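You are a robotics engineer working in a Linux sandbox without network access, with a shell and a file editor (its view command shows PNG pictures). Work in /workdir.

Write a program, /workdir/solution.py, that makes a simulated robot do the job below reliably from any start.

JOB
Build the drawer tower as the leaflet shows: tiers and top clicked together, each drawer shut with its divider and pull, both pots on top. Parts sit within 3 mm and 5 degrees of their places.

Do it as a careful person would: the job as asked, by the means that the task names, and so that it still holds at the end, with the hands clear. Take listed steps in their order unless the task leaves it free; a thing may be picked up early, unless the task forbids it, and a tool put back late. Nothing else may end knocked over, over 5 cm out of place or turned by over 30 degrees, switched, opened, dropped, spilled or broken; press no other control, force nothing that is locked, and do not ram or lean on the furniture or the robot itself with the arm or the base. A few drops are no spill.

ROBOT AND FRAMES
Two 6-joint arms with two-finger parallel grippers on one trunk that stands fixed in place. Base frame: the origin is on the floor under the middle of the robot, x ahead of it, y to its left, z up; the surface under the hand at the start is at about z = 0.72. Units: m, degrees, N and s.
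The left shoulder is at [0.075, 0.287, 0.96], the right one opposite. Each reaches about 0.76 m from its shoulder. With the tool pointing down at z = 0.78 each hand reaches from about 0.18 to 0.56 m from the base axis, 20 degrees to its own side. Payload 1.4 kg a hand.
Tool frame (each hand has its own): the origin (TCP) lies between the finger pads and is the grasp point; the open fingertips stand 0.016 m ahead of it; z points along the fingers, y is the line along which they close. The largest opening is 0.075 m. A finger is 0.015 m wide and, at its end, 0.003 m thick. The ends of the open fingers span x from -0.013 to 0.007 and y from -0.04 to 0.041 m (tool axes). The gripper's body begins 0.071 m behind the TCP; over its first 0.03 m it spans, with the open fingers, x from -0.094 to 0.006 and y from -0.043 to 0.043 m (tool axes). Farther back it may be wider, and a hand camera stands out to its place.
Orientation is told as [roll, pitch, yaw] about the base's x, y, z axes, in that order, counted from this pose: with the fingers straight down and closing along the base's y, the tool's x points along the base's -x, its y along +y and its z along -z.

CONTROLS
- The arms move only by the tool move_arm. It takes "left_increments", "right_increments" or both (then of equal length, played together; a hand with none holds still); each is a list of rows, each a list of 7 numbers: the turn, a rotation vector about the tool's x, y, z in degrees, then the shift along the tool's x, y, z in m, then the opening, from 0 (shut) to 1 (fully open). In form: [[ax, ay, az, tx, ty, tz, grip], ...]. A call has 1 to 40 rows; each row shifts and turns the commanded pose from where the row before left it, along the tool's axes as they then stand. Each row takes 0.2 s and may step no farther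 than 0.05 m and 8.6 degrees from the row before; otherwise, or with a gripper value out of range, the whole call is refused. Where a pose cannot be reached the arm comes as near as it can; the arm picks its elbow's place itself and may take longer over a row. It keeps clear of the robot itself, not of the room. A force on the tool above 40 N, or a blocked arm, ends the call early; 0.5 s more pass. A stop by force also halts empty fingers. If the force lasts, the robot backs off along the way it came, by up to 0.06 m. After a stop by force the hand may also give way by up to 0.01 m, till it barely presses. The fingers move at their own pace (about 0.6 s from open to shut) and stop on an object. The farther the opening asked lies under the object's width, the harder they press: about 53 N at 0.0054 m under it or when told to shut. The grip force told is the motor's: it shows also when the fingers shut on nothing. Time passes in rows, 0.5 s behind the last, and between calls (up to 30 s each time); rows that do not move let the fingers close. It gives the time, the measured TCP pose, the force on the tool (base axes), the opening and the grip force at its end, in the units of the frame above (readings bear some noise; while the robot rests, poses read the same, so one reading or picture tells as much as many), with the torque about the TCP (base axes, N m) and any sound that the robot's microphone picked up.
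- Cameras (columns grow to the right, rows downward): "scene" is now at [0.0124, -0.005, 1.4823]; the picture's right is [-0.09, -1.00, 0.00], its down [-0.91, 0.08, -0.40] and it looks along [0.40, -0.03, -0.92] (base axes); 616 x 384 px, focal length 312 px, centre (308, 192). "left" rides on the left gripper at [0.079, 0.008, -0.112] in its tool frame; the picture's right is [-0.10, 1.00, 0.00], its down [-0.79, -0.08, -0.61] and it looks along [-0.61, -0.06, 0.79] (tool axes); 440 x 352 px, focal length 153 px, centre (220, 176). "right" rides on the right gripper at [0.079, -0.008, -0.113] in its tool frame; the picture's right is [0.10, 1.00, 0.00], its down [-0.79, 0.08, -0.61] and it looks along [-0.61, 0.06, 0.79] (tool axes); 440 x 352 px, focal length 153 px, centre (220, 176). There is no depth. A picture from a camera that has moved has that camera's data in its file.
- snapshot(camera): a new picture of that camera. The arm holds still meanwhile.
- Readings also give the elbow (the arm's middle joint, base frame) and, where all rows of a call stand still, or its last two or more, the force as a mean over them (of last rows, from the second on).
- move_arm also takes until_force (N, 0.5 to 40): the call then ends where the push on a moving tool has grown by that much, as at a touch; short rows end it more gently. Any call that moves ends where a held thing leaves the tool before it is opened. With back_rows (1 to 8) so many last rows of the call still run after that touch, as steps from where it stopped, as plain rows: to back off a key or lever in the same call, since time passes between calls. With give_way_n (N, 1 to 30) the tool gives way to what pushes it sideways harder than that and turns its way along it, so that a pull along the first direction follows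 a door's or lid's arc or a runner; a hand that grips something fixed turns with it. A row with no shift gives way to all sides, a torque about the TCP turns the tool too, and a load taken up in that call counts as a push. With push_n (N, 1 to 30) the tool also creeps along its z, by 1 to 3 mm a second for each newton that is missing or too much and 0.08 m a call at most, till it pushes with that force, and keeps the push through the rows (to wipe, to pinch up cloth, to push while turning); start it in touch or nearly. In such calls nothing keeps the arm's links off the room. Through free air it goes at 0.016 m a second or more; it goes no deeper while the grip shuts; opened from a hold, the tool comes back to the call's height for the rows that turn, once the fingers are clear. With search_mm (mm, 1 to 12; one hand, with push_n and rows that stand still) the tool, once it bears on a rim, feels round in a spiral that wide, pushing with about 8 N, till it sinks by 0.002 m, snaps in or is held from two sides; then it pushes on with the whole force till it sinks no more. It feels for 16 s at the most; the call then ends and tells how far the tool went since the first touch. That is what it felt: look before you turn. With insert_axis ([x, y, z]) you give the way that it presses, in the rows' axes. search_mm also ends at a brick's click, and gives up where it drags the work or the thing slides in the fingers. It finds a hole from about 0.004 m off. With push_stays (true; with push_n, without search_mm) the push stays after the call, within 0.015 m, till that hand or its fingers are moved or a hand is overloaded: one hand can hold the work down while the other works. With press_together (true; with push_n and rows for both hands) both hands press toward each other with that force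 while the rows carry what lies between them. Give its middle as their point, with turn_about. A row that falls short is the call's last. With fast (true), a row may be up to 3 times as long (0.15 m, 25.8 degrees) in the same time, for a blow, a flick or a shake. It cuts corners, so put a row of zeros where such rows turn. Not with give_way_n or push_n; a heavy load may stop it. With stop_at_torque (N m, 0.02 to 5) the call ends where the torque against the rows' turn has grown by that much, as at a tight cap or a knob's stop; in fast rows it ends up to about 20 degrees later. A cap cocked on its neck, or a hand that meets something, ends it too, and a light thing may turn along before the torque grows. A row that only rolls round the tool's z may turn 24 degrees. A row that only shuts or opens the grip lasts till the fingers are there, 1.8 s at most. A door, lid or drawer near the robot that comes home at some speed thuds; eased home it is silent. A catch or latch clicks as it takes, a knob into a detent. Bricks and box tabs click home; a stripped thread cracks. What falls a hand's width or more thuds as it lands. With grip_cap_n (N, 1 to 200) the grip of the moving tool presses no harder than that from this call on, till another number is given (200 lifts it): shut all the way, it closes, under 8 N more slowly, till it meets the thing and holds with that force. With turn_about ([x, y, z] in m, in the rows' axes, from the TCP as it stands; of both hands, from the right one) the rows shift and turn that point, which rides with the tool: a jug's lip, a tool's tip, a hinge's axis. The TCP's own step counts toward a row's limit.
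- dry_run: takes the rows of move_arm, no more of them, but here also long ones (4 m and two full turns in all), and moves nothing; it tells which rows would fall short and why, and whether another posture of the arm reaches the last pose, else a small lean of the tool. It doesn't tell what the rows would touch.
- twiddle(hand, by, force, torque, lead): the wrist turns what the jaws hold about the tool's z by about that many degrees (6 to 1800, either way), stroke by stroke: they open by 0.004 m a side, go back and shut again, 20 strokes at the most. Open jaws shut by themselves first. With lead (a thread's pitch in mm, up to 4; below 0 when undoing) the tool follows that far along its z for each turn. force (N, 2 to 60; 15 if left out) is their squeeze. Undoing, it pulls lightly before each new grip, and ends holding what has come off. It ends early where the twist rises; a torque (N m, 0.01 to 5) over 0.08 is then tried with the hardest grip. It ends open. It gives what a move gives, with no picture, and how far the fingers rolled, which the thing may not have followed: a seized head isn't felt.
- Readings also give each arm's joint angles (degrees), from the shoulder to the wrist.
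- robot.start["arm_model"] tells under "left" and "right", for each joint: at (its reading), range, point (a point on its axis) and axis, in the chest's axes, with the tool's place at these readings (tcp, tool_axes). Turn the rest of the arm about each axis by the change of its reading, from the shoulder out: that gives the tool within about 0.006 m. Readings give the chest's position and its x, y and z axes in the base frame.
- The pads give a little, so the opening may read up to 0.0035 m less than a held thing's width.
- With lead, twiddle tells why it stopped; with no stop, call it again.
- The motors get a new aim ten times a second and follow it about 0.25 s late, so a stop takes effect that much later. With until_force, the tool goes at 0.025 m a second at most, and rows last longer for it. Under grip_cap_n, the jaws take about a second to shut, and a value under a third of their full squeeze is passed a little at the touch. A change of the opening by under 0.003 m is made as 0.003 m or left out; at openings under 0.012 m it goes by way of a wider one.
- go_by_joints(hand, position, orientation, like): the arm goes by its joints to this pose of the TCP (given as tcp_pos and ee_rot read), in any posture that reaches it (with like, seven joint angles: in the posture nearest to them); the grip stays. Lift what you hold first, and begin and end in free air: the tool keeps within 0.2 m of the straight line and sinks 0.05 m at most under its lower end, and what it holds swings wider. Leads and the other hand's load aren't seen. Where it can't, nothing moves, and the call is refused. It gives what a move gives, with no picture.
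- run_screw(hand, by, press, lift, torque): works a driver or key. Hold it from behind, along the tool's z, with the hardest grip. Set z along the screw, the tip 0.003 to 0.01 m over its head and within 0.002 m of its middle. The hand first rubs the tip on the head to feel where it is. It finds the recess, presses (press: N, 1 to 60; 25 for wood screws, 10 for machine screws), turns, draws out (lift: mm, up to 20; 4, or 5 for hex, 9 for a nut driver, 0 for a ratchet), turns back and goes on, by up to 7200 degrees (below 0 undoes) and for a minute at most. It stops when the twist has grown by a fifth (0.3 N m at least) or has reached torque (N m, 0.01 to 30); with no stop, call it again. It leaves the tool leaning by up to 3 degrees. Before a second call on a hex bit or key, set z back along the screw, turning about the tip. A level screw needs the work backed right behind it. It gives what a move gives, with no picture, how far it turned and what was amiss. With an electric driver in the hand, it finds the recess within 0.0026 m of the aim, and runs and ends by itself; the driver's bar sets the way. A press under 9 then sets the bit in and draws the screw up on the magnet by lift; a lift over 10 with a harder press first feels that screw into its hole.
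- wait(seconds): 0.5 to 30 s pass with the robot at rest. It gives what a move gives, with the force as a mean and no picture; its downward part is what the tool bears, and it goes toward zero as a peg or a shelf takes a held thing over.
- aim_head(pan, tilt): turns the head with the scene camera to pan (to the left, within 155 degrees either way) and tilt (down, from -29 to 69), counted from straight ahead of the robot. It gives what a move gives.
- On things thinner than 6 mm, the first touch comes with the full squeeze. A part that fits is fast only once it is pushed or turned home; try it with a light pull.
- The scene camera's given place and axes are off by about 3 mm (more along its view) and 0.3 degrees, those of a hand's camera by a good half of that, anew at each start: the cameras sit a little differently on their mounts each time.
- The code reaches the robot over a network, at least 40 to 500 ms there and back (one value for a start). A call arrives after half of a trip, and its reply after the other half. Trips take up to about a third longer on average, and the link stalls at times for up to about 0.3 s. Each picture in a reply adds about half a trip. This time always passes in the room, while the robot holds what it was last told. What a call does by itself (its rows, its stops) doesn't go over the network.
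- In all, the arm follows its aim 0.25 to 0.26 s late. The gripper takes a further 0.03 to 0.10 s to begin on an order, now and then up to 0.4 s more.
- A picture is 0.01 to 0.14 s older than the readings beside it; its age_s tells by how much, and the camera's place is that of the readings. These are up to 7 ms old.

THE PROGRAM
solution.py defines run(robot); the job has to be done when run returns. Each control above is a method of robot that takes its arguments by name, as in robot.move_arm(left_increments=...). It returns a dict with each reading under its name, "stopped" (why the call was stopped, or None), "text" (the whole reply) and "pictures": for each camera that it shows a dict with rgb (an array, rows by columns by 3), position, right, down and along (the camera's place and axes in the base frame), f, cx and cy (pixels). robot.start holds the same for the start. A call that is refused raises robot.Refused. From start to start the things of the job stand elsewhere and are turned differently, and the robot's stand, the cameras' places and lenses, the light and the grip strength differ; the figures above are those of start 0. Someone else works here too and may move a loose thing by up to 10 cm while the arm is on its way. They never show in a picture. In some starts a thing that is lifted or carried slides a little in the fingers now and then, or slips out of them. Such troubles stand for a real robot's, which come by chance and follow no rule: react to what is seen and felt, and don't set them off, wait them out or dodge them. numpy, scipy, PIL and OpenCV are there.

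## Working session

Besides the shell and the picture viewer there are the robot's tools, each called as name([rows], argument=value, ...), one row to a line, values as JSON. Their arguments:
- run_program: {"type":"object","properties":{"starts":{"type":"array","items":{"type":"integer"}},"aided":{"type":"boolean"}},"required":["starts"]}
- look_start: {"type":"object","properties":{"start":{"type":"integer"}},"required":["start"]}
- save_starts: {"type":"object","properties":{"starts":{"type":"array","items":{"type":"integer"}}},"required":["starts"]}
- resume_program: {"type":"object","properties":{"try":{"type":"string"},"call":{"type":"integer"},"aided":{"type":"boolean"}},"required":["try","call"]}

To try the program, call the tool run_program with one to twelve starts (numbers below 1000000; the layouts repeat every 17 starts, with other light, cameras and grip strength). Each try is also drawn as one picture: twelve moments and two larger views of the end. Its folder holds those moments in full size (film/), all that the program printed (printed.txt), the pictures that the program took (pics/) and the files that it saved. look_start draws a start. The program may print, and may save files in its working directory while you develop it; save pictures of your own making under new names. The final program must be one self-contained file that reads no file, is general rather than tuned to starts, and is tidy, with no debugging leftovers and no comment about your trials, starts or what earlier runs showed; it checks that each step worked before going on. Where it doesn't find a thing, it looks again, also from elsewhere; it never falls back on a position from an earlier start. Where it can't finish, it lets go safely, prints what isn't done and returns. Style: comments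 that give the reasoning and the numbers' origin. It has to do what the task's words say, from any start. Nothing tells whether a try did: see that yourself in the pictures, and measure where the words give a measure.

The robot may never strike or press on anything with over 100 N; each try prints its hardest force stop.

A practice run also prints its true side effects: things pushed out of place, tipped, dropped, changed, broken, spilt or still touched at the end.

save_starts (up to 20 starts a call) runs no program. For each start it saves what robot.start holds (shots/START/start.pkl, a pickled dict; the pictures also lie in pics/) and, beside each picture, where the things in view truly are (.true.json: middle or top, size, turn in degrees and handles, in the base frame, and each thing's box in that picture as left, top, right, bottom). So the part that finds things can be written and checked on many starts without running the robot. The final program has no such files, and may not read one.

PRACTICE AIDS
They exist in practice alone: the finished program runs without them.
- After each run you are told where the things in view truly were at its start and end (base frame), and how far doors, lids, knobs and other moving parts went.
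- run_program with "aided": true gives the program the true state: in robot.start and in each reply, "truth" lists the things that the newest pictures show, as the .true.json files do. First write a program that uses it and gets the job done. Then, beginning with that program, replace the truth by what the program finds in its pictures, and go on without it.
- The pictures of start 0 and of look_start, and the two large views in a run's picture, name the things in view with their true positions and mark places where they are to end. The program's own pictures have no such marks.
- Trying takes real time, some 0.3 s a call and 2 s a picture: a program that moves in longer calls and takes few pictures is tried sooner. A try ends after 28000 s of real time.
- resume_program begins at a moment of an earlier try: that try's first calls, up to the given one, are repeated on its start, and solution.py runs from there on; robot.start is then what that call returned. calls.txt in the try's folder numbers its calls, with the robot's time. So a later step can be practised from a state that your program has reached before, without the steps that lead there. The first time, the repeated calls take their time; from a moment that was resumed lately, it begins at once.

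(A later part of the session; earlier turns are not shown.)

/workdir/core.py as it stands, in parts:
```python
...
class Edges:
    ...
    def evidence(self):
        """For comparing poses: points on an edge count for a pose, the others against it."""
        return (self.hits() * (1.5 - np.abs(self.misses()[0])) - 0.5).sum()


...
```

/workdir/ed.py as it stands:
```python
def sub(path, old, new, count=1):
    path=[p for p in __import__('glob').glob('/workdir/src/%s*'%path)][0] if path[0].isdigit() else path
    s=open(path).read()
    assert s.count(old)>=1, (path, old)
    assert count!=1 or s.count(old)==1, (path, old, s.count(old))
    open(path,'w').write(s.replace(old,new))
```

```bash
cd /workdir && cat src/80_job.py
```

```text
# ---------------------------------------------------------------------------------------------
# The job.
# ---------------------------------------------------------------------------------------------

class Joint:
    """How a part goes into its seat on another part.

    The fits have about half a millimetre of play, less than the arm's scatter. So the part goes in
    tilted, its lowest corner (the pivot) well inside the opening; it is dragged until that corner
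    meets the wall, and set straight on the way down. The soft arm makes a drag of 4 mm about 1 N.
    A step is the pivot's x, y, z from its seated place (mm) and the pitch and roll (degrees).
    A part that is less than its catch (mm) over the seat can only go down into it."""

    def __init__(self, seat, pivot, entry, rest, play, catch=3.5, nod=0):
        self.seat, self.pivot, self.play, self.catch = pose(np.array(seat) * MM), np.array(pivot) * MM, play, catch * MM
        self.entry, self.rest, self.rise = entry, rest, (entry[0][2] + 10) * MM
        self.at_rest = self.seat @ turned_about(self.pivot * Y, nod * DEG * X)

    def poses(self, steps, side, sweep=1):
        """A side of -1 mirrors the steps; with a wider sweep they begin farther inside the opening."""
        return [self.seat @ pose(np.array([side * (x * sweep if x < 0 else x), y, z]) * MM)
                @ turned_about(self.pivot * (side, 1, 1), np.radians([pitch, side * roll, 0]))
                for x, y, z, pitch, roll in steps]

    def stages(self, carrier, side):
        """What a grasp has to allow: the way down from above, and the steps with the full tilt."""
        from_seat = inverse(carrier.pose @ self.seat)
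        return rising(self.rise) + [carrier.pose @ T @ from_seat for T in self.poses(self.entry[:3], side)]


# The walls' top is 37 mm over the seat. Going in with its back first, the drawer turns the tier
# into line like the blades of scissors. The last step shuts it.
DRAWER_JOINT = Joint((0, -1.5, 6.7), (42.4, 59.4, 0),
                     [(-3, -5, 46, -4, 7), (-3, -5, 33, -4, 7), (3.5, -5, 33, -4, 7), (4, -5, 29, -4, 2), (2.5, -4.5, 23, -2, 0)],
                     [(1, -4, 12, 0, 0), (0, -3, 1, 0, 0), (0, 4, 0, 0, 0)], spread((0.3, 1.5, 0.1), (0.1, 0.1, 0.3)), catch=20)
# The inner flange rides on the wall's top, 19.5 mm over the seat, till the outer one, hanging lower,
# is stopped by the wall; then one groove drops over the wall, and is dragged to the notch's side.
PULL_JOINT = Joint((0, -64.9, 15.5), (13, 7, 0),
                   [(-1.5, -3.2, 24, 12, 13), (-1.5, -3.2, 17, 12, 13), (-1, 3.5, 17, 12, 13), (5, 1.5, 16.5, 7, 12),
                    (4, 0.7, 13, 2, 3), (2, 0, 10, 0, 0)],
                   [(0, 2, 3, 0, 0), (0, 2.5, -1.5, 0, 0)], spread((0.3, 0.4, 0.2), (1.5, 0.5, 1)), catch=14.5, nod=3)
# The rails are flared at the top, 31 mm over the seat; only the length is tight.
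DIVIDER_JOINT = Joint((0, 12, 4), (39, 0, 0),
                      [(-2.8, 0, 37, 0, 7), (-2.8, 0, 26.5, 0, 7), (4.5, 0, 26.5, 0, 7), (3.5, 0.5, 22, 0, 2), (1.5, 1.5, 17, 0, 0)],
                      [(0, 2.5, 3, 0, 0), (0, 2.5, -1.5, 0, 0)], spread((0.3, 0.4, 0.2), (1.5, 0.2, 0.5)), catch=19)
# The pegs, 6 mm high, find their holes from 1.5 mm off; a spiral under a growing load does the rest.
TIER_JOINT = Joint((0, 0, 44), (0, 0, 0),
                   [(0, 0, 10, 0, 0), (0, 0, 3.5, 0, 0)]
                   + [(r * np.cos(r * 5), r * np.sin(r * 5), 4.5 - r, 0, 0) for r in np.arange(1.5, 4.2, 0.2)] + [(0, 0, -1.5, 0, 0)],
                   [], spread((0.2, 0.2, 0.7), 0.2))
POT_JOINT = Joint((20, -28, 9), (20, 20, 0),
                  [(-2.5, -2.5, 12, -9, 9), (-2.5, -2.5, 1.5, -9, 9), (3.5, 3.5, 1.5, -9, 9), (3.5, 3.5, 0, -2, 2), (0, 0, -2, 0, 0)],
                  [], spread((0.4, 0.4, 0.3), (0.1, 0.1, 1)))
CUP_JOINT = Joint((-20, 28, 9), (22, 0, 0),
                  [(-3, 0, 12, 0, 9), (-3, 0, 1.5, 0, 9), (4, 0, 1.5, 0, 9), (4, 0, 0, 0, 2), (0, 0, -2, 0, 0)],
                  [], spread((0.4, 0.4, 0.3), 0.1))

SITE = Solid([box(-52 - 12, 52 + 12, -62 - 30, 62 + 8, 0, 155)])  # the tower, with room for fingers
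ELBOW_ROOM = Solid([np.vstack([circle(130, 0, 12), circle(130, 50, 12)])])  # all that a leaning gripper sweeps
CLICK_FORCES = (4, 14, 20, 25, 31)  # N; push fits take up to 24 N, and the joints' friction eats some
DRAWER_SLIDE = spread((0, 2, 0), 0)
SHUTTING_OVERSHOOTS = (4 * MM, 6 * MM, 9 * MM)  # the arm gives that much under 1 to 2 N, too little to shift the tower
SWEEPS = (1, 1, 2, 2, 1)
PATIENCE = 8  # setbacks in a row


def alike(thing, T):
    """The poses that a part's symmetry makes the same as T."""
    return [T @ upright(0, 0, 0, angle) for angle in np.arange(0, 2 * np.pi - 0.01, max(thing.shape.period, np.pi / 4))]


class Job(Handling):
    def __init__(self, robot):
        super().__init__(robot)
        self.site, self.mishaps = None, (Setback, robot.Refused)

    def choose_site(self):
        """Where both hands reach with the fingers straight down and little is in the way. The front
        faces the right arm, which has the pulls and dividers on its side."""
        options = []
        for x, y in itertools.product(np.arange(0.30, 0.56, 0.01), np.arange(-0.1, 0.05, 0.01)):
            T = upright(x, y, BOARD_TOP, -45 * DEG)
            overhang = max(0, self.bench.off_board(carry(T, TIER.outline)).max())
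            options.append((np.hypot(x - 0.34, y + 0.02) + 0.025 * len(self.blockers(T)) + 10 * overhang, T))
        self.site = min(options, key=first_of)[1]

    def blockers(self, site):
        return [thing for thing in self.bench.loose() if thing is not self.bench.tiers[0]
                and SITE.distance(carry(inverse(site) @ thing.pose, thing.shape.outline)).min() < 0]

    def cut_off(self):
        """The parts that no hand could take beside the finished tower."""
        fixed, ways = self.bench.fixed, self.planner.ways_to_take
        return [thing for thing in self.bench.loose() if thing is not self.bench.tiers[0]
                and distances(thing.pose, self.site) < 0.3 and not ways(thing, [*fixed, (SITE, self.site, None)])[0]]

    def fetch(self, thing, goals, waiting=()):
        """Ends with the part in a hand, in a grasp that suits one of the goals; on the way it may be
        put down and taken anew. Without goals, any place will do that leaves room for the waiting parts."""
        for arm in self.bench.arms:
            if arm.held not in (None, thing):
                self.clear_away(arm.held)
        reserved = [(ELBOW_ROOM, other.pose, None) for other in waiting]
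        for _ in range(7):
            move = self.take(thing, lambda: self.planner.plan(thing, goals, (SITE, self.site, None), reserved))
            if move is None:
                neighbour = self.planner.in_the_way(thing, waiting) or next(iter(self.blockers(self.site)), None)
                if len(waiting) > 1 or neighbour in (None, thing, *waiting):
                    break
                self.clear_away(neighbour, [*waiting, thing])
            elif not goals or any(move.goal is goal for goal, _ in goals):
                return move
            else:
                self.put_down(move.arm, move.goal)
        raise Setback(f'there is no way to grasp the {thing.name}')

    def clear_away(self, thing, waiting=()):
        move = self.fetch(thing, [], waiting)
        self.put_down(move.arm, move.goal)

    def rescue(self, thing):
        """Stands a fallen part up. A divider would only just stand, so it stays in a hand instead."""
        move = self.fetch(thing, [])
        if move.grasp.feel and (meeting := self.planner.meeting(move.arm)):
            self.hand_over(move.arm, meeting)
        elif move.grasp.feel or thing.shape is not DIVIDER:
            self.put_down(move.arm, move.goal)

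    def set_base(self, base):
        for pull in self.bench.pulls:
            if pull.found and not pull.examined:
                self.inspect(pull)
        for in_the_way in (lambda: self.blockers(self.site), self.cut_off):
            for thing in in_the_way():
                self.clear_away(thing)
        move = self.fetch(base, [(self.site, PLAIN_LIFT)])
        self.put_down(move.arm, move.goal)
        base.built = True

    def offset(self, thing, carrier, seat):
        """Where a part is, counted from a seat and in its axes."""
        return motion_to(inverse(carrier.pose @ seat) @ thing.pose, np.eye(4))

    def watch_tower(self, arm):
        tower = self.bench.tower()
        return any(thing in tower for thing in self.watch(arm, tower))

    def shake(self, touched, share):
        """Touching the tower may shift it, or a drawer in it."""
        self.bench.tiers[0].loosen(share * standing(2, 1.5))
        if touched.shape is DRAWER:
            touched.loosen(share * DRAWER_SLIDE)

    def height_over(self, thing, T):
        """How far the highest corner of a part's underside is over that underside at pose T."""
        return carry(inverse(T) @ thing.pose, thing.shape.outline * (1, 1, 0))[:, 2].max()

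    def insert(self, arm, carrier, joint, side, sweep):
        """One try at bringing the held part home. Tells whether its seat has caught it."""
        thing = arm.held

        def tools(steps):
            return [carrier.pose @ T @ inverse(thing.local) for T in joint.poses(steps, side, sweep)]

        self.slide(arm, tools(joint.entry)[0])
        self.watch_tower(arm)
        self.settle(arm, tools(joint.entry)[0], 1.5 * MM)
        self.slide(arm, *tools(joint.entry)[1:], pace=0.004, free=False)
        if joint.rest and self.height_over(thing, carrier.pose @ joint.poses(joint.entry, side)[-1]) < 4.5 * MM:
            self.slide(arm, *tools(joint.rest), pace=0.006, free=False)
        self.shake(carrier, 1)
        self.watch_tower(arm)
        # Each wrong place at that depth is 5 mm off or more. Between the side walls there is none.
        beside = np.abs(self.offset(thing, carrier, joint.seat)) - joint.play
        return self.height_over(thing, carrier.pose @ joint.seat) < joint.catch and beside[bool(joint.rest):2].max() < 3.5 * MM

    def look_from_aside(self, arm, carrier, joint):
        """A big part hides the tower when it is right over it, so each try begins with a look from one side."""
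        seat = carrier.pose @ joint.seat
        tool = lifted(seat, joint.rise + 0.01) @ inverse(arm.held.local)
        aside = [pose(share * (seat - tool)[:3, 3] * (1, 1, 0)) @ tool for share in (1.2, 0.6, 0)]
        self.travel_to(arm, aside[int(np.argmax(np.isfinite(posture_cost(arm, np.array(aside)))))])
        if not self.watch_tower(arm):
            raise Setback('the tower is not in its place')

    def build_in(self, thing, carrier, joint):
        seat = carrier.pose @ joint.seat
        move = self.fetch(thing, [(T, joint.stages(carrier, side)) for T in alike(thing, seat) for side in (1, -1)])
        arm, snaps = move.arm, move.arm.snaps
        thing.turn_nearest_to(thing.pose @ inverse(move.goal) @ seat)
        for attempt, sweep in enumerate(SWEEPS):
            self.look_from_aside(arm, carrier, joint)
            seat, grasp = carrier.pose @ joint.seat, self.planner.grasps_of(thing)[:1]
            sides = [side for side in (1, -1)
                     if (arm, 0) in self.planner.holds(thing, seat, grasp, joint.stages(carrier, side))] or [1, -1]
            over = lifted(seat, joint.rise) @ inverse(thing.local)
            self.slide(arm, over)
            if self.insert(arm, carrier, joint, sides[attempt % len(sides)], sweep):
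                return self.let_go(arm, carrier, joint, arm.snaps > snaps)
            self.slide(arm, lifted(arm.hand.pose, max(0, (over - arm.hand.pose)[2, 3])))
        if thing.shape is not DIVIDER:  # it may lie otherwise in the fingers than it seems to, so take it anew
            self.back_off(arm)
            self.clear_away(thing)
        raise Setback(f'the {thing.name} would not go in')

    def let_go(self, arm, carrier, joint, snapped):
        """A part that the fingers held askew sticks on the way down. Let go, it rights itself and drops;
        a light push with the shut fingers makes sure of that."""
        thing = arm.held
        clear, stuck = above(thing, arm.hand.pose, 0.025), self.height_over(thing, carrier.pose @ joint.seat) > 3.5 * MM
        self.release(arm)
        thing.put(carrier.pose @ joint.at_rest, joint.play, carrier)
        thing.home = joint is TIER_JOINT and snapped
        self.withdraw(arm, clear)
        if stuck:
            arm.grip(0.0)
            self.slide(arm, above(thing, clear, -0.004), pace=0.008, free=False)
            self.withdraw(arm, above(thing, clear, 0.025))
            arm.grip(arm.grasp.opening)
        self.shake(carrier, 0.5)
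        if not self.seen_seated(arm, thing):
            raise Setback(f'the {thing.name} is not in its seat')
        thing.built = True

    def seen_seated(self, arm, thing):
        things = [*self.bench.tower(), thing]
        return thing in self.look(arm, things) or any(
            thing in self.look(arm, things) for arm in self.views_of(carry(thing.pose, thing.shape.middle), 2))

    def click(self, thing):
        """Presses with shut fingers on a tier's floor, amid its four pegs, ever harder till it snaps."""
        floor = (1 - thing.shape.hit(Z, -Z[None])[0][0]) / MM
        pokes = [grasp for along, y in itertools.product((X, Y, unit(X + Y), unit(X - Y)), (4, 2))
                 for grasp in pinches(thing.shape, (0, y, floor), along, 0, -4, gaps=(0,), cost=(4 - y) / 4)]
        ways = self.planner.holds(thing, thing.pose, pokes, rising(0.05))
        if not ways:
            raise Setback(f'no hand can press on the {thing.name}')
        arm, index = min(ways, key=lambda way: ways[way] + (way[0] in self.parked))
        self.travel_to(arm, above(thing, thing.pose @ pokes[index].pose, 0.02), 0.0)
        if thing not in self.look(arm, self.bench.tower()):
            raise Setback('the tower is not in its place')
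        tool, snaps = lifted(thing.pose @ pokes[index].pose, -4 * MM), arm.snaps
        self.slide(arm, lifted(tool, 0.008))
        self.settle(arm, lifted(tool, 0.008), 1.5 * MM)
        angles = arm.hand.solve([tool], arm.hand.angles)[0][0]
        for force in CLICK_FORCES:
            if arm.snaps == snaps:
                self.press(arm, angles, force)
        self.shake(thing, 1)
        thing.home, thing.tries = arm.snaps > snaps, thing.tries + 1
        self.back_off(arm)
        if not thing.home:
            raise Setback(f'the {thing.name} did not click')

    def stands_out(self, drawer):
        return -self.offset(drawer, drawer.carrier, DRAWER_JOINT.seat)[1]

    def pushes(self, pull, way):
        """The cheapest arm and tool pose, told in the tier's frame, with the shut fingertips on the
        knob of a shut drawer, that is also free so far before it."""
        tier = pull.carrier.carrier.pose
        knob = tier @ DRAWER_JOINT.seat @ PULL_JOINT.seat @ pose((0, PULL.low[1], 0.009))
        skin, tips = gripper_skin(0), np.array([(x, y, TIP) for x in (-8.5 * MM, 7 * MM) for y in (-3 * MM, 3 * MM)])
        before, ends, nearness = pose(-way * knob[:3, 1]), [], []
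        for side, lean, roll in itertools.product(np.radians([0, 35, -35, 60, -60]), np.radians([25, 40, 55]), np.arange(12) * 30 * DEG):
            R = turn(side * Z) @ turn(lean * X) @ turn(roll * Z) @ FINGERS_DOWN
            tool = knob @ pose(-max(tips @ R.T, key=lambda tip: tip[1]), R)
            if clearance(carry(before @ tool, skin), self.bench.obstacles()) > 5 * MM \
                    and clearance(carry(tool, skin), self.bench.obstacles([pull, pull.carrier])) > 5 * MM:
                ends.append(tool)
                nearness.append(2 - clearance(carry(tool, BODY_SKIN), self.bench.obstacles(), 0.04) / 0.02)
        stages = np.array(ends), before @ ends, before @ ends @ pose(-0.04 * Z)
        options = [(cost + nearness[i] + (arm in self.parked), i, arm) for arm in self.bench.arms if ends
                   for i, cost in enumerate(np.max([posture_cost(arm, tools) for tools in stages], 0))]
        cost, i, arm = min(options, key=first_of, default=(np.inf, 0, None))
        if not np.isfinite(cost):
            raise Setback('no hand can reach a pull')
        return arm, inverse(tier) @ ends[i]

    def shut(self, pull):
        """Looks at a drawer from in front, and pushes it home by its knob till it is seen to be shut."""
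        bench, drawer = self.bench, pull.carrier
        way = max(self.stands_out(drawer), 0) + 0.012
        arm, touch = self.pushes(pull, way)

        def tool(beyond):
            return drawer.carrier.pose @ pose(beyond * Y) @ touch

        self.travel_to(arm, tool(-way) @ pose(-0.04 * Z), 0.0)
        for beyond in (*SHUTTING_OVERSHOOTS, None):
            for other in bench.drawers:
                other.loosen(DRAWER_SLIDE)
            seen = self.look(arm, [*bench.tower(), *bench.drawers, *bench.pulls])
            if not any(thing in seen for thing in bench.tower()):
                raise Setback('the tower is not in its place')
            measured = (pull in seen or drawer in seen) and np.linalg.norm(drawer.doubt(drawer.carrier)[:3]) < 0.8 * MM
            drawer.home = measured and self.stands_out(drawer) < 0.8 * MM
            if drawer.home:
                return
            if beyond is None:
                drawer.tries += 1
                raise Setback('a drawer would not shut')
            self.slide(arm, tool(-way))
            self.settle(arm, tool(-way), 1.5 * MM)
            self.slide(arm, tool(beyond), pace=0.003, free=False)
            self.slide(arm, tool(-way), tool(-way) @ pose(-0.04 * Z))
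            self.shake(drawer, 1)

    def next_step(self):
        """The first step of the leaflet that is not done yet, as (parts that would do, carrier, joint)."""
        bench = self.bench

        def built_on(carrier, things):
            return next((thing for thing in things if thing.built and thing.carrier is carrier), None)

        steps = []
        for tier, upper in zip(bench.tiers, [*bench.tiers[1:], bench.tray]):
            drawer = built_on(tier, bench.drawers)
            steps += [(bench.drawers, tier, DRAWER_JOINT), (bench.pulls, drawer, PULL_JOINT),
                      (bench.dividers, drawer, DIVIDER_JOINT), ([upper], tier, TIER_JOINT)]
        steps += [([bench.pot], bench.tray, POT_JOINT), ([bench.cup], bench.tray, CUP_JOINT)]
        return next((step for step in steps if not built_on(step[1], step[0])), None)

    def nearest(self, things):
        """A part that is in a hand, else the one next to the tower."""
        spare = [thing for thing in things if thing.found and not thing.built]
        if not spare:
            raise Setback(f'no {things[0].name} is to be found')
        return min(spare, key=lambda thing: distances(thing.pose, self.site) - isinstance(thing.carrier, Hand))

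    def find_tower(self):
        """Makes sure of the tower's place; it may have been pushed or moved by up to 10 cm."""
        bench, tower = self.bench, self.bench.tower()
        close_views = map(bench.close_view, self.views_of(tower[0].pose[:3, 3], 2, 0.32))
        for view in itertools.chain([bench.overview()], close_views):
            before = bench.belief.snapshot()
            for doubt in (standing(2, 2), standing(35, 12)):
                bench.tiers[0].loosen(doubt)
                if tower[0] in bench.align(view, tower):
                    self.site = bench.tiers[0].pose
                    return
                bench.belief.restore(before)

    def review(self, thing, joint):
        """A part was let go in its seat but not seen there. If it turns out to sit amiss, it is taken anew."""
        thing.loosen(spread(3, 4))
        views = self.views_of(carry(thing.pose, thing.shape.middle), 3)
        if not sum(thing in self.look(arm, [*self.bench.tower(), thing]) for arm in views):
            thing.forget(upset=True)
        else:
            thing.built = (np.abs(self.offset(thing, thing.carrier, joint.seat)) < spread(2, 5) + 2 * joint.play).all()

    def recover(self):
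        """After a setback: hands clear, and a fresh look at the tower."""
        for arm in self.bench.arms:
            if arm not in self.parked:
                self.back_off(arm)
        self.park_both()
        if self.bench.tower():
            self.find_tower()
        things, carrier, joint = self.next_step() or ([], None, None)
        for thing in things:
            if thing.carrier is carrier and not thing.built:
                self.review(thing, joint)

    def advance(self):
        """Does the next thing that is to be done. Tells whether there was one."""
        bench, step = self.bench, self.next_step()
        unclicked = [thing for thing in (*bench.tiers[1:], bench.tray) if thing.built and not thing.home and thing.tries < 2]
        unshut = [pull for pull in bench.pulls if pull.built and not pull.carrier.home and pull.carrier.tries < 3]
        if self.site is None:
            self.take_stock()
            self.choose_site()
        elif unclicked:
            self.click(unclicked[0])
        elif step:
            self.check_stock()
            fallen = [thing for thing in bench.loose() if thing.fallen and (thing.shape is not DIVIDER or thing in step[0])]
            if fallen:
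                self.rescue(fallen[0])
            elif bench.tiers[0].built:
                self.build_in(self.nearest(step[0]), *step[1:])
            else:
                self.set_base(self.nearest(bench.tiers[:1]))
        elif unshut:
            self.shut(max(unshut, key=lambda pull: pull.pose[2, 3]))
        else:
            return False
        return True

    def work(self):
        """Goes on, step by step, till all is done or one step has failed too often."""
        setbacks = 0
        while setbacks < PATIENCE:
            try:
                if setbacks:
                    self.recover()
                if not self.advance():
                    return
                setbacks = 0
            except self.mishaps as setback:
                print('Setback:', setback)
                setbacks += 1
            for arm in self.bench.arms:
                arm.shunned = arm.shunned + [arm.bound_for] * (arm not in self.parked) if setbacks else []

    def leave(self):
        """Puts down what is still held, and takes the hands away from the work."""
        for arm in self.bench.arms:
            with contextlib.suppress(*self.mishaps):
                if arm not in self.parked:
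                    self.back_off(arm)
            for _ in range(3):
                with contextlib.suppress(*self.mishaps):
                    if arm.held:
                        self.clear_away(arm.held)
                    self.park(arm)

    def left_undone(self):
        bench = self.bench
        return ([f'the {thing.name} is not built in' for thing in bench.things if not thing.built]
                + [f'the {thing.name} was not heard to click' for thing in (*bench.tiers[1:], bench.tray) if thing.built and not thing.home]
                + ['a drawer was not seen shut' for drawer in bench.drawers if drawer.built and not drawer.home])


def run(robot):
    job = Job(robot)
    job.work()
    job.leave()
    undone = job.left_undone()
    print('Not done: ' + '; '.join(undone) + '.' if undone else 'The drawer tower is built.')
```

```bash
cd /workdir && python3 - <<'E'
from ed import sub
sub('50', "wrong = evidence[1] > evidence[0] + 8\n", "wrong = evidence[1] > evidence[0] + 18  # about half of what an open end's inner edges add\n")
E
python3 build.py && (nohup python3 t24.py 'range(17)' '[0,1]' > t24.out 2>&1 &) ; cat src/40_arm.py
```

```text
# ---------------------------------------------------------------------------------------------
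# The arms. "Angles" are those of the links, which differ from what the motors read.
# ---------------------------------------------------------------------------------------------

JOINTS = [0, 1, 3, 4, 5, 6]  # of the seven readings, the third belongs to no joint
FINGERS_DOWN = np.diag([-1.0, 1.0, -1.0])
FULL_OPENING = 0.075
# Measured in free air: how far friction keeps each motor behind its aim, the play between motor and
# link to either side (only the unloaded first joint shows it), the trunk's lean, and how far each
# joint gives per metre that the gripper's weight has of leverage on it.
LAG = np.array([0.16, 0.33, 0.25, 0.2, 0.22, 0.25]) * DEG
PLAY = np.array([0.13, 0, 0, 0, 0, 0]) * DEG
LEAN = np.array([0, -1.1 * DEG, 0])
SAG = np.array([0, 0.7, 1.5, 5, 10, 10]) * DEG
STIFFNESS = np.array([75, 75, 75, 11.5, 11.5, 11.5])  # N m a radian, from pressing on the board
GRIPPER_WEIGHT_AT = np.array([-0.03, 0, -0.11])
UNEXPLAINED = np.array([0.07, 0.04, 0.06, 0.1, 0.1, 0.15]) * DEG  # what that model leaves, anew after a move
# The gripper as the robot sees it when it keeps clear of itself; this and trunk_gaps are fitted to dry_run.
KEPT_OFF = Solid([box(-89, 7, -65, 65, -130, -41), box(-45, 8, -48, 48, -41, 16), box(0, 93, -19, 19, -139, -109)]).skin(0.02)


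def trunk_gaps(tools):
    """How far each tool pose is from where the robot stops short of its plate or of an arm's foot."""
    x, y, z = (KEPT_OFF @ tools[:, :3, :3].swapaxes(1, 2) + tools[:, None, :3, 3]).T
    plate = np.max([x - 0.16, np.abs(y) - 0.435, 0.782 - z, z - 0.863], 0)
    foot = np.maximum(np.hypot(x - 0.06, np.abs(y) - 0.3) - 0.062, 0.8 - z)
    return np.minimum(plate, foot).min(0)


class Chain:
    """The arm's kinematics, for many sets of angles at once."""

    def __init__(self, start, side):
        model = start['arm_model'][side]
        chest = pose(start['chest position'], np.array(start['chest axes']).T)
        self.zero, self.limits = np.radians(model['at'])[JOINTS], np.radians(model['range'])[JOINTS]
        self.points = carry(chest, np.array(model['point'])[JOINTS])
        self.axes = unit(np.array(model['axis'])[JOINTS] @ chest[:3, :3].T)
        self.tool = chest @ pose(model['tcp'], squared_up(np.array(model['tool_axes']).T))
        self.twists = np.array([np.r_[np.c_[skew(axis), np.cross(point, axis)], [np.zeros(4)]]
                                for axis, point in zip(self.axes, self.points)])

    def forward(self, angles):
        """The tool's poses, and their motion with each joint."""
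        change = (angles - self.zero)[..., None, None]
        steps = np.eye(4) + np.sin(change) * self.twists + (1 - np.cos(change)) * (self.twists @ self.twists)
        for joint in range(1, 6):
            steps[..., joint, :, :] = steps[..., joint - 1, :, :] @ steps[..., joint, :, :]
        T = steps[..., 5, :, :] @ self.tool
        axes = (steps[..., :3, :3] @ self.axes[:, :, None])[..., 0]
        points = (steps[..., :3, :3] @ self.points[:, :, None])[..., 0] + steps[..., :3, 3]
        return T, np.concatenate([np.cross(axes, T[..., None, :3, 3] - points), axes], -1).swapaxes(-1, -2)

    def usual_angles(self, goals):
        """A start for solve: elbow up, the wrist straight, turned and rolled toward the goals."""
        wrist = goals[:, :3, 3] - 0.15 * goals[:, :3, 2] - self.points[0]
        home = self.tool[:3, 3] - self.points[0]
        angles = np.tile(np.radians([0, 30, 85, 60, 90, 0]), (len(goals), 1))
        angles[:, 0] = self.zero[0] + self.axes[0, 2] * (np.arctan2(wrist[:, 1], wrist[:, 0]) - np.arctan2(*home[1::-1]))
        T, jacobian = self.forward(angles)
        left = T[:, :3, :3].swapaxes(1, 2) @ goals[:, :3, :3]
        sense = (jacobian[:, 3:, 5] * T[:, :3, 2]).sum(1)
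        angles[:, 5] = sense * np.arctan2(left[:, 1, 0] - left[:, 0, 1], left[:, 0, 0] + left[:, 1, 1])
        return angles

    def solve(self, goals, near=None):
        """The angles for each goal, and whether they meet it."""
        angles = self.usual_angles(goals) if near is None else np.ones((len(goals), 1)) * near
        unsolved = np.arange(len(goals))
        for _ in range(16):
            T, jacobian = self.forward(angles[unsolved])
            miss = np.c_[goals[unsolved, :3, 3] - T[:, :3, 3], turn_of(goals[unsolved, :3, :3] @ T[:, :3, :3].swapaxes(1, 2))]
            across = jacobian.swapaxes(1, 2)
            step = np.linalg.solve(across @ jacobian + 1e-5 * np.eye(6), across @ miss[..., None])[..., 0]
            angles[unsolved] += step / np.maximum(np.abs(step).max(1, keepdims=True) / 0.5, 1)
            unsolved = unsolved[np.abs(miss).max(1) > 3e-5]
            if not len(unsolved):
                break
        angles[:, 5] = wrapped(angles[:, 5])
        return angles, ~np.isin(np.arange(len(goals)), unsolved)


class Hand(Frame):
    """Where the tool truly is. Its values: each joint's offset, sag and passing error, and the shift and
    turn of the arm's foot. The deviations are those that pictures of the parts showed between arms."""

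    def __init__(self, belief, chain, motors):
        deviations = np.r_[np.array([0.3, 1, 1, 3, 3, 3]) * DEG, np.array([0, 1.5, 2.5, 2, 3, 3]) * DEG, UNEXPLAINED,
                           spread((8, 5, 4), (0.4, 0.3, 0.3))]
        super().__init__(belief, np.eye(4), deviations)
        self.chain, self.motors, self.play = chain, motors, np.zeros(6)
        self.barred = []  # tool poses at which the robot stopped short of itself

    def leverage(self, angles):
        T, jacobian = self.chain.forward(angles)
        arm = (T[..., :3, :3] @ GRIPPER_WEIGHT_AT)[..., None]
        return jacobian[..., 4, :] * arm[..., 0, :] - jacobian[..., 3, :] * arm[..., 1, :] - jacobian[..., 2, :]

    def misreading(self, angles):
        """By how much the links' angles exceed the motors', play aside."""
        offset, sag, passing, _ = self.belief.values[self.slot].reshape(4, 6)
        return offset + passing + (SAG + sag) * self.leverage(angles)

    def refresh(self):
        error, foot = self.belief.values[self.slot[18:]], self.chain.points[0]
        self.foot = pose(error[:3]) @ turned_about(foot, LEAN + error[3:])
        self.angles = self.motors + self.play + self.misreading(self.motors)
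        T, jacobian = self.chain.forward(self.angles)
        self.pose = self.foot @ T
        self.jacobian = self.share_of(None)
        self.jacobian[:, self.slot] = np.c_[jacobian, jacobian * self.leverage(self.motors), jacobian, lever(T[:3, 3] - foot)]

    def advance(self, track):
        """Takes note of the motors' angles in the order in which they were passed."""
        travel = 0.0
        for motors in track:
            self.play = np.clip(self.play - (motors - self.motors), -PLAY, PLAY)
            travel += np.abs(motors - self.motors).max()
            self.motors = motors
        kept, slot = np.exp(-travel / (8 * DEG)), self.slot[12:18]
        self.belief.mix(slot, kept * np.eye(len(self.belief.values))[slot], np.sqrt(1 - kept ** 2) * UNEXPLAINED)
        values = self.belief.values.copy()
        values[slot] *= kept
        self.belief.set(values)

    def unsettle(self):
        self.loosen(np.r_[np.zeros(12), 4 * UNEXPLAINED, np.zeros(6)])

    def poses(self, angles):
        return self.foot @ self.chain.forward(angles)[0]

    def solve(self, goals, near=None):
        """The angles for each goal, and how far the motors then stay inside their ranges (-1 out of reach)."""
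        angles, met = self.chain.solve(inverse(self.foot) @ np.asarray(goals), near)
        motors, limits = angles - self.misreading(angles), self.chain.limits
        return angles, np.where(met, np.minimum(motors - limits[:, 0], limits[:, 1] - motors).min(1), -1)

    def trunk_room(self, angles):
        """The gaps to the trunk, up to 5 cm; less near poses where it has proved to be closer."""
        tools, room = self.chain.forward(angles - self.misreading(angles))[0], np.full(len(angles), 0.05)
        near = tools[:, 0, 3] < 0.36
        room[near] = np.minimum(trunk_gaps(tools[near]), 0.05)
        for T in self.barred:
            apart = distances(tools, T) + 0.08 * np.linalg.norm(tools[:, :3, :3] - T[:3, :3], axis=(1, 2))
            room -= np.clip(trunk_gaps(T[None]) + 4 * MM, 4 * MM, 0.06) * np.clip(2 - apart / 0.04, 0, 1)
        return room


class Arm:
    """Moves one arm through given link angles, making up for friction and play."""

    def __init__(self, robot, belief, side):
        self.robot, self.side, self.reply = robot, side, robot.start
        self.chain = Chain(robot.start, side)
        self.hand = Hand(belief, self.chain, self.read_motors())
        self.mount = inverse(self.read_pose()) @ camera_pose(robot.start['pictures'][side])
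        self.camera = Frame(belief, self.mount, spread((1.7, 1.7, 2.2), 0.2), self.hand)
        self.held, self.opening = None, FULL_OPENING
        # The aim is what the motors were last told, heading the way each last went (-1 to 1), and
        # droop what lies between aim and motors besides friction, as from a load.
        self.aim, self.heading, self.droop = self.hand.motors, np.zeros(6), np.zeros(6)
        self.in_step, self.snaps = True, 0
        self.bound_for, self.shunned = None, []  # the angles of its last errand, and of those that came to grief

    def reading(self, name):
        return self.reply[self.side + '_' + name]

    def read_pose(self):
        R = Rotation.from_euler('xyz', self.reading('ee_rot'), degrees=True).as_matrix()
        return pose(self.reading('tcp_pos'), R @ FINGERS_DOWN)

    def read_motors(self):
        """The pose reads finer than the joint angles do, so these are worked out from it."""
        return self.chain.solve(self.read_pose()[None], np.radians(self.reading('joint angles'))[JOINTS])[0][0]

    def note(self, reply, track=()):
        self.reply = reply
        self.snaps += 'snap' in str(reply.get('heard'))
        self.hand.advance([*track, self.read_motors()])

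    def solids(self):
        T, half = self.hand.pose, self.reading('gripper_width') / 2
        return [(PALM, T, None), (STALK, T, None)] + [(FINGERS[s], T @ pose((0, s * half, 0)), None) for s in (-1, 1)]

    def picture(self):
        reply = self.robot.snapshot(camera=self.side)
        picture = reply['pictures'][self.side]
        self.snaps += 'snap' in str(reply.get('heard'))
        tool = camera_pose(picture) @ inverse(self.mount)
        self.hand.advance(self.chain.solve(tool[None], self.hand.motors)[0])
        return picture

    def aims_for(self, path, pace, extra):
        """The motors' aims for a path, cut into rows; also the heading at its end."""
        angles, heading, aims = self.hand.angles, self.heading, [self.aim]
        for target, more in zip(path, extra):
            heading = np.clip(heading + (target - angles) / (0.04 * DEG), -1, 1)
            aim = target - self.hand.misreading(target) + (PLAY + LAG) * heading + self.droop + more
            speeds = np.einsum('kij,j->ki', self.chain.forward(np.linspace(aims[-1], aim, 12))[1], aim - aims[-1])
            shift, turning = np.linalg.norm(speeds.reshape(-1, 2, 3), axis=2).max(0)
            count = int(max(shift / pace, max(turning, np.abs(aim - aims[-1]).max()) / (7.5 * DEG))) + 1
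            aims += list(np.linspace(aims[-1], aim, count + 1)[1:])
            angles = target
        return aims[1:], heading

    def increments(self, aims):
        poses = self.chain.forward(np.array([self.aim, *aims]))[0]
        steps = [inverse(a) @ b for a, b in zip(poses, poses[1:])]
        return [np.r_[np.degrees(turn_of(T[:3, :3])), T[:3, 3], self.opening / FULL_OPENING].tolist() for T in steps]

    def follow(self, path, pace=0.04, free=True, extra=None, **options):
        """Goes through a list of angles, pace metres a row at most. Tells whether all rows ran."""
        aims, heading = self.aims_for(path, pace, np.zeros((len(path), 6)) if extra is None else extra)
        for first in range(0, len(aims), 40):
            part = slice(first, first + 40)
            reply = self.robot.move_arm(**{self.side + '_increments': self.increments(aims[part])}, **options)
            if reply['stopped'] or 'out of reach' in reply['text']:
                self.note(reply)
                if "robot's body" in reply['text']:
                    self.hand.barred.append(self.read_pose())
                self.lose_step()
                return False
            self.note(reply, aims[part][:-2] if free else ())
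            self.aim = aims[part][-1]
        self.heading = heading
        if free:
            behind = self.aim - self.hand.motors - LAG * heading - self.droop
            if (np.abs(self.chain.forward(self.aim)[1] @ behind) > spread(25, 5)).any():  # far more than friction explains
                self.lose_step()
                return False
            self.droop += 0.5 * np.clip(behind, -DEG, DEG)
        return True

    def give(self, angles, force, point):
        """How far the joints give when the tool presses down with a force at a point. Aiming that much
        beyond the contact presses straight, where aiming lower would bend the soft wrist aside."""
        T, jacobian = self.chain.forward(angles)
        push = np.array([0, 0, -force])
        return jacobian.T @ np.r_[push, np.cross(point - (self.hand.foot @ T)[:3, 3], push)] / STIFFNESS

    def lose_step(self):
        """After a stop the commanded pose is known only roughly: about where the arm is."""
        self.aim, self.heading, self.droop, self.in_step = self.hand.motors, np.zeros(6), np.zeros(6), False

    def regain_step(self):
        """In free air: go_by_joints takes an absolute pose, which makes the commanded one known again."""
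        if not self.in_step:
            self.aim = self.hand.motors
            T = self.chain.forward(self.aim)[0]
            angles = Rotation.from_matrix(T[:3, :3] @ FINGERS_DOWN).as_euler('xyz', degrees=True)
            with contextlib.suppress(self.robot.Refused):  # as at a joint's limit; it is tried again before the next way
                self.note(self.robot.go_by_joints(hand=self.side, position=T[:3, 3].tolist(), orientation=angles.tolist(),
                                                  like=self.reading('joint angles')))
                self.in_step = True
            self.heading, self.droop = np.zeros(6), np.zeros(6)

    def line(self, *goals, spacing=0.01):
        """The angles for straight lines through these tool poses; None if out of reach."""
        poses = [self.hand.pose]
        for goal in goals:
            start = poses[-1]
            motion = motion_to(goal, start)
            count = int(max(np.linalg.norm(motion[:3]) / spacing, np.linalg.norm(motion[3:]) / (4 * DEG))) + 1
            poses += [moved(start, motion * (i + 1) / count) for i in range(count)]
        angles, margin = self.hand.solve(poses[1:], self.hand.angles)
        return list(angles) if margin.min() > 0 else None

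    def grip(self, opening, **options):
        self.opening = opening
        rows = [[0, 0, 0, 0, 0, 0, opening / FULL_OPENING]]
        self.note(self.robot.move_arm(**{self.side + '_increments': rows}, **options))
        return self.reading('gripper_width')
```

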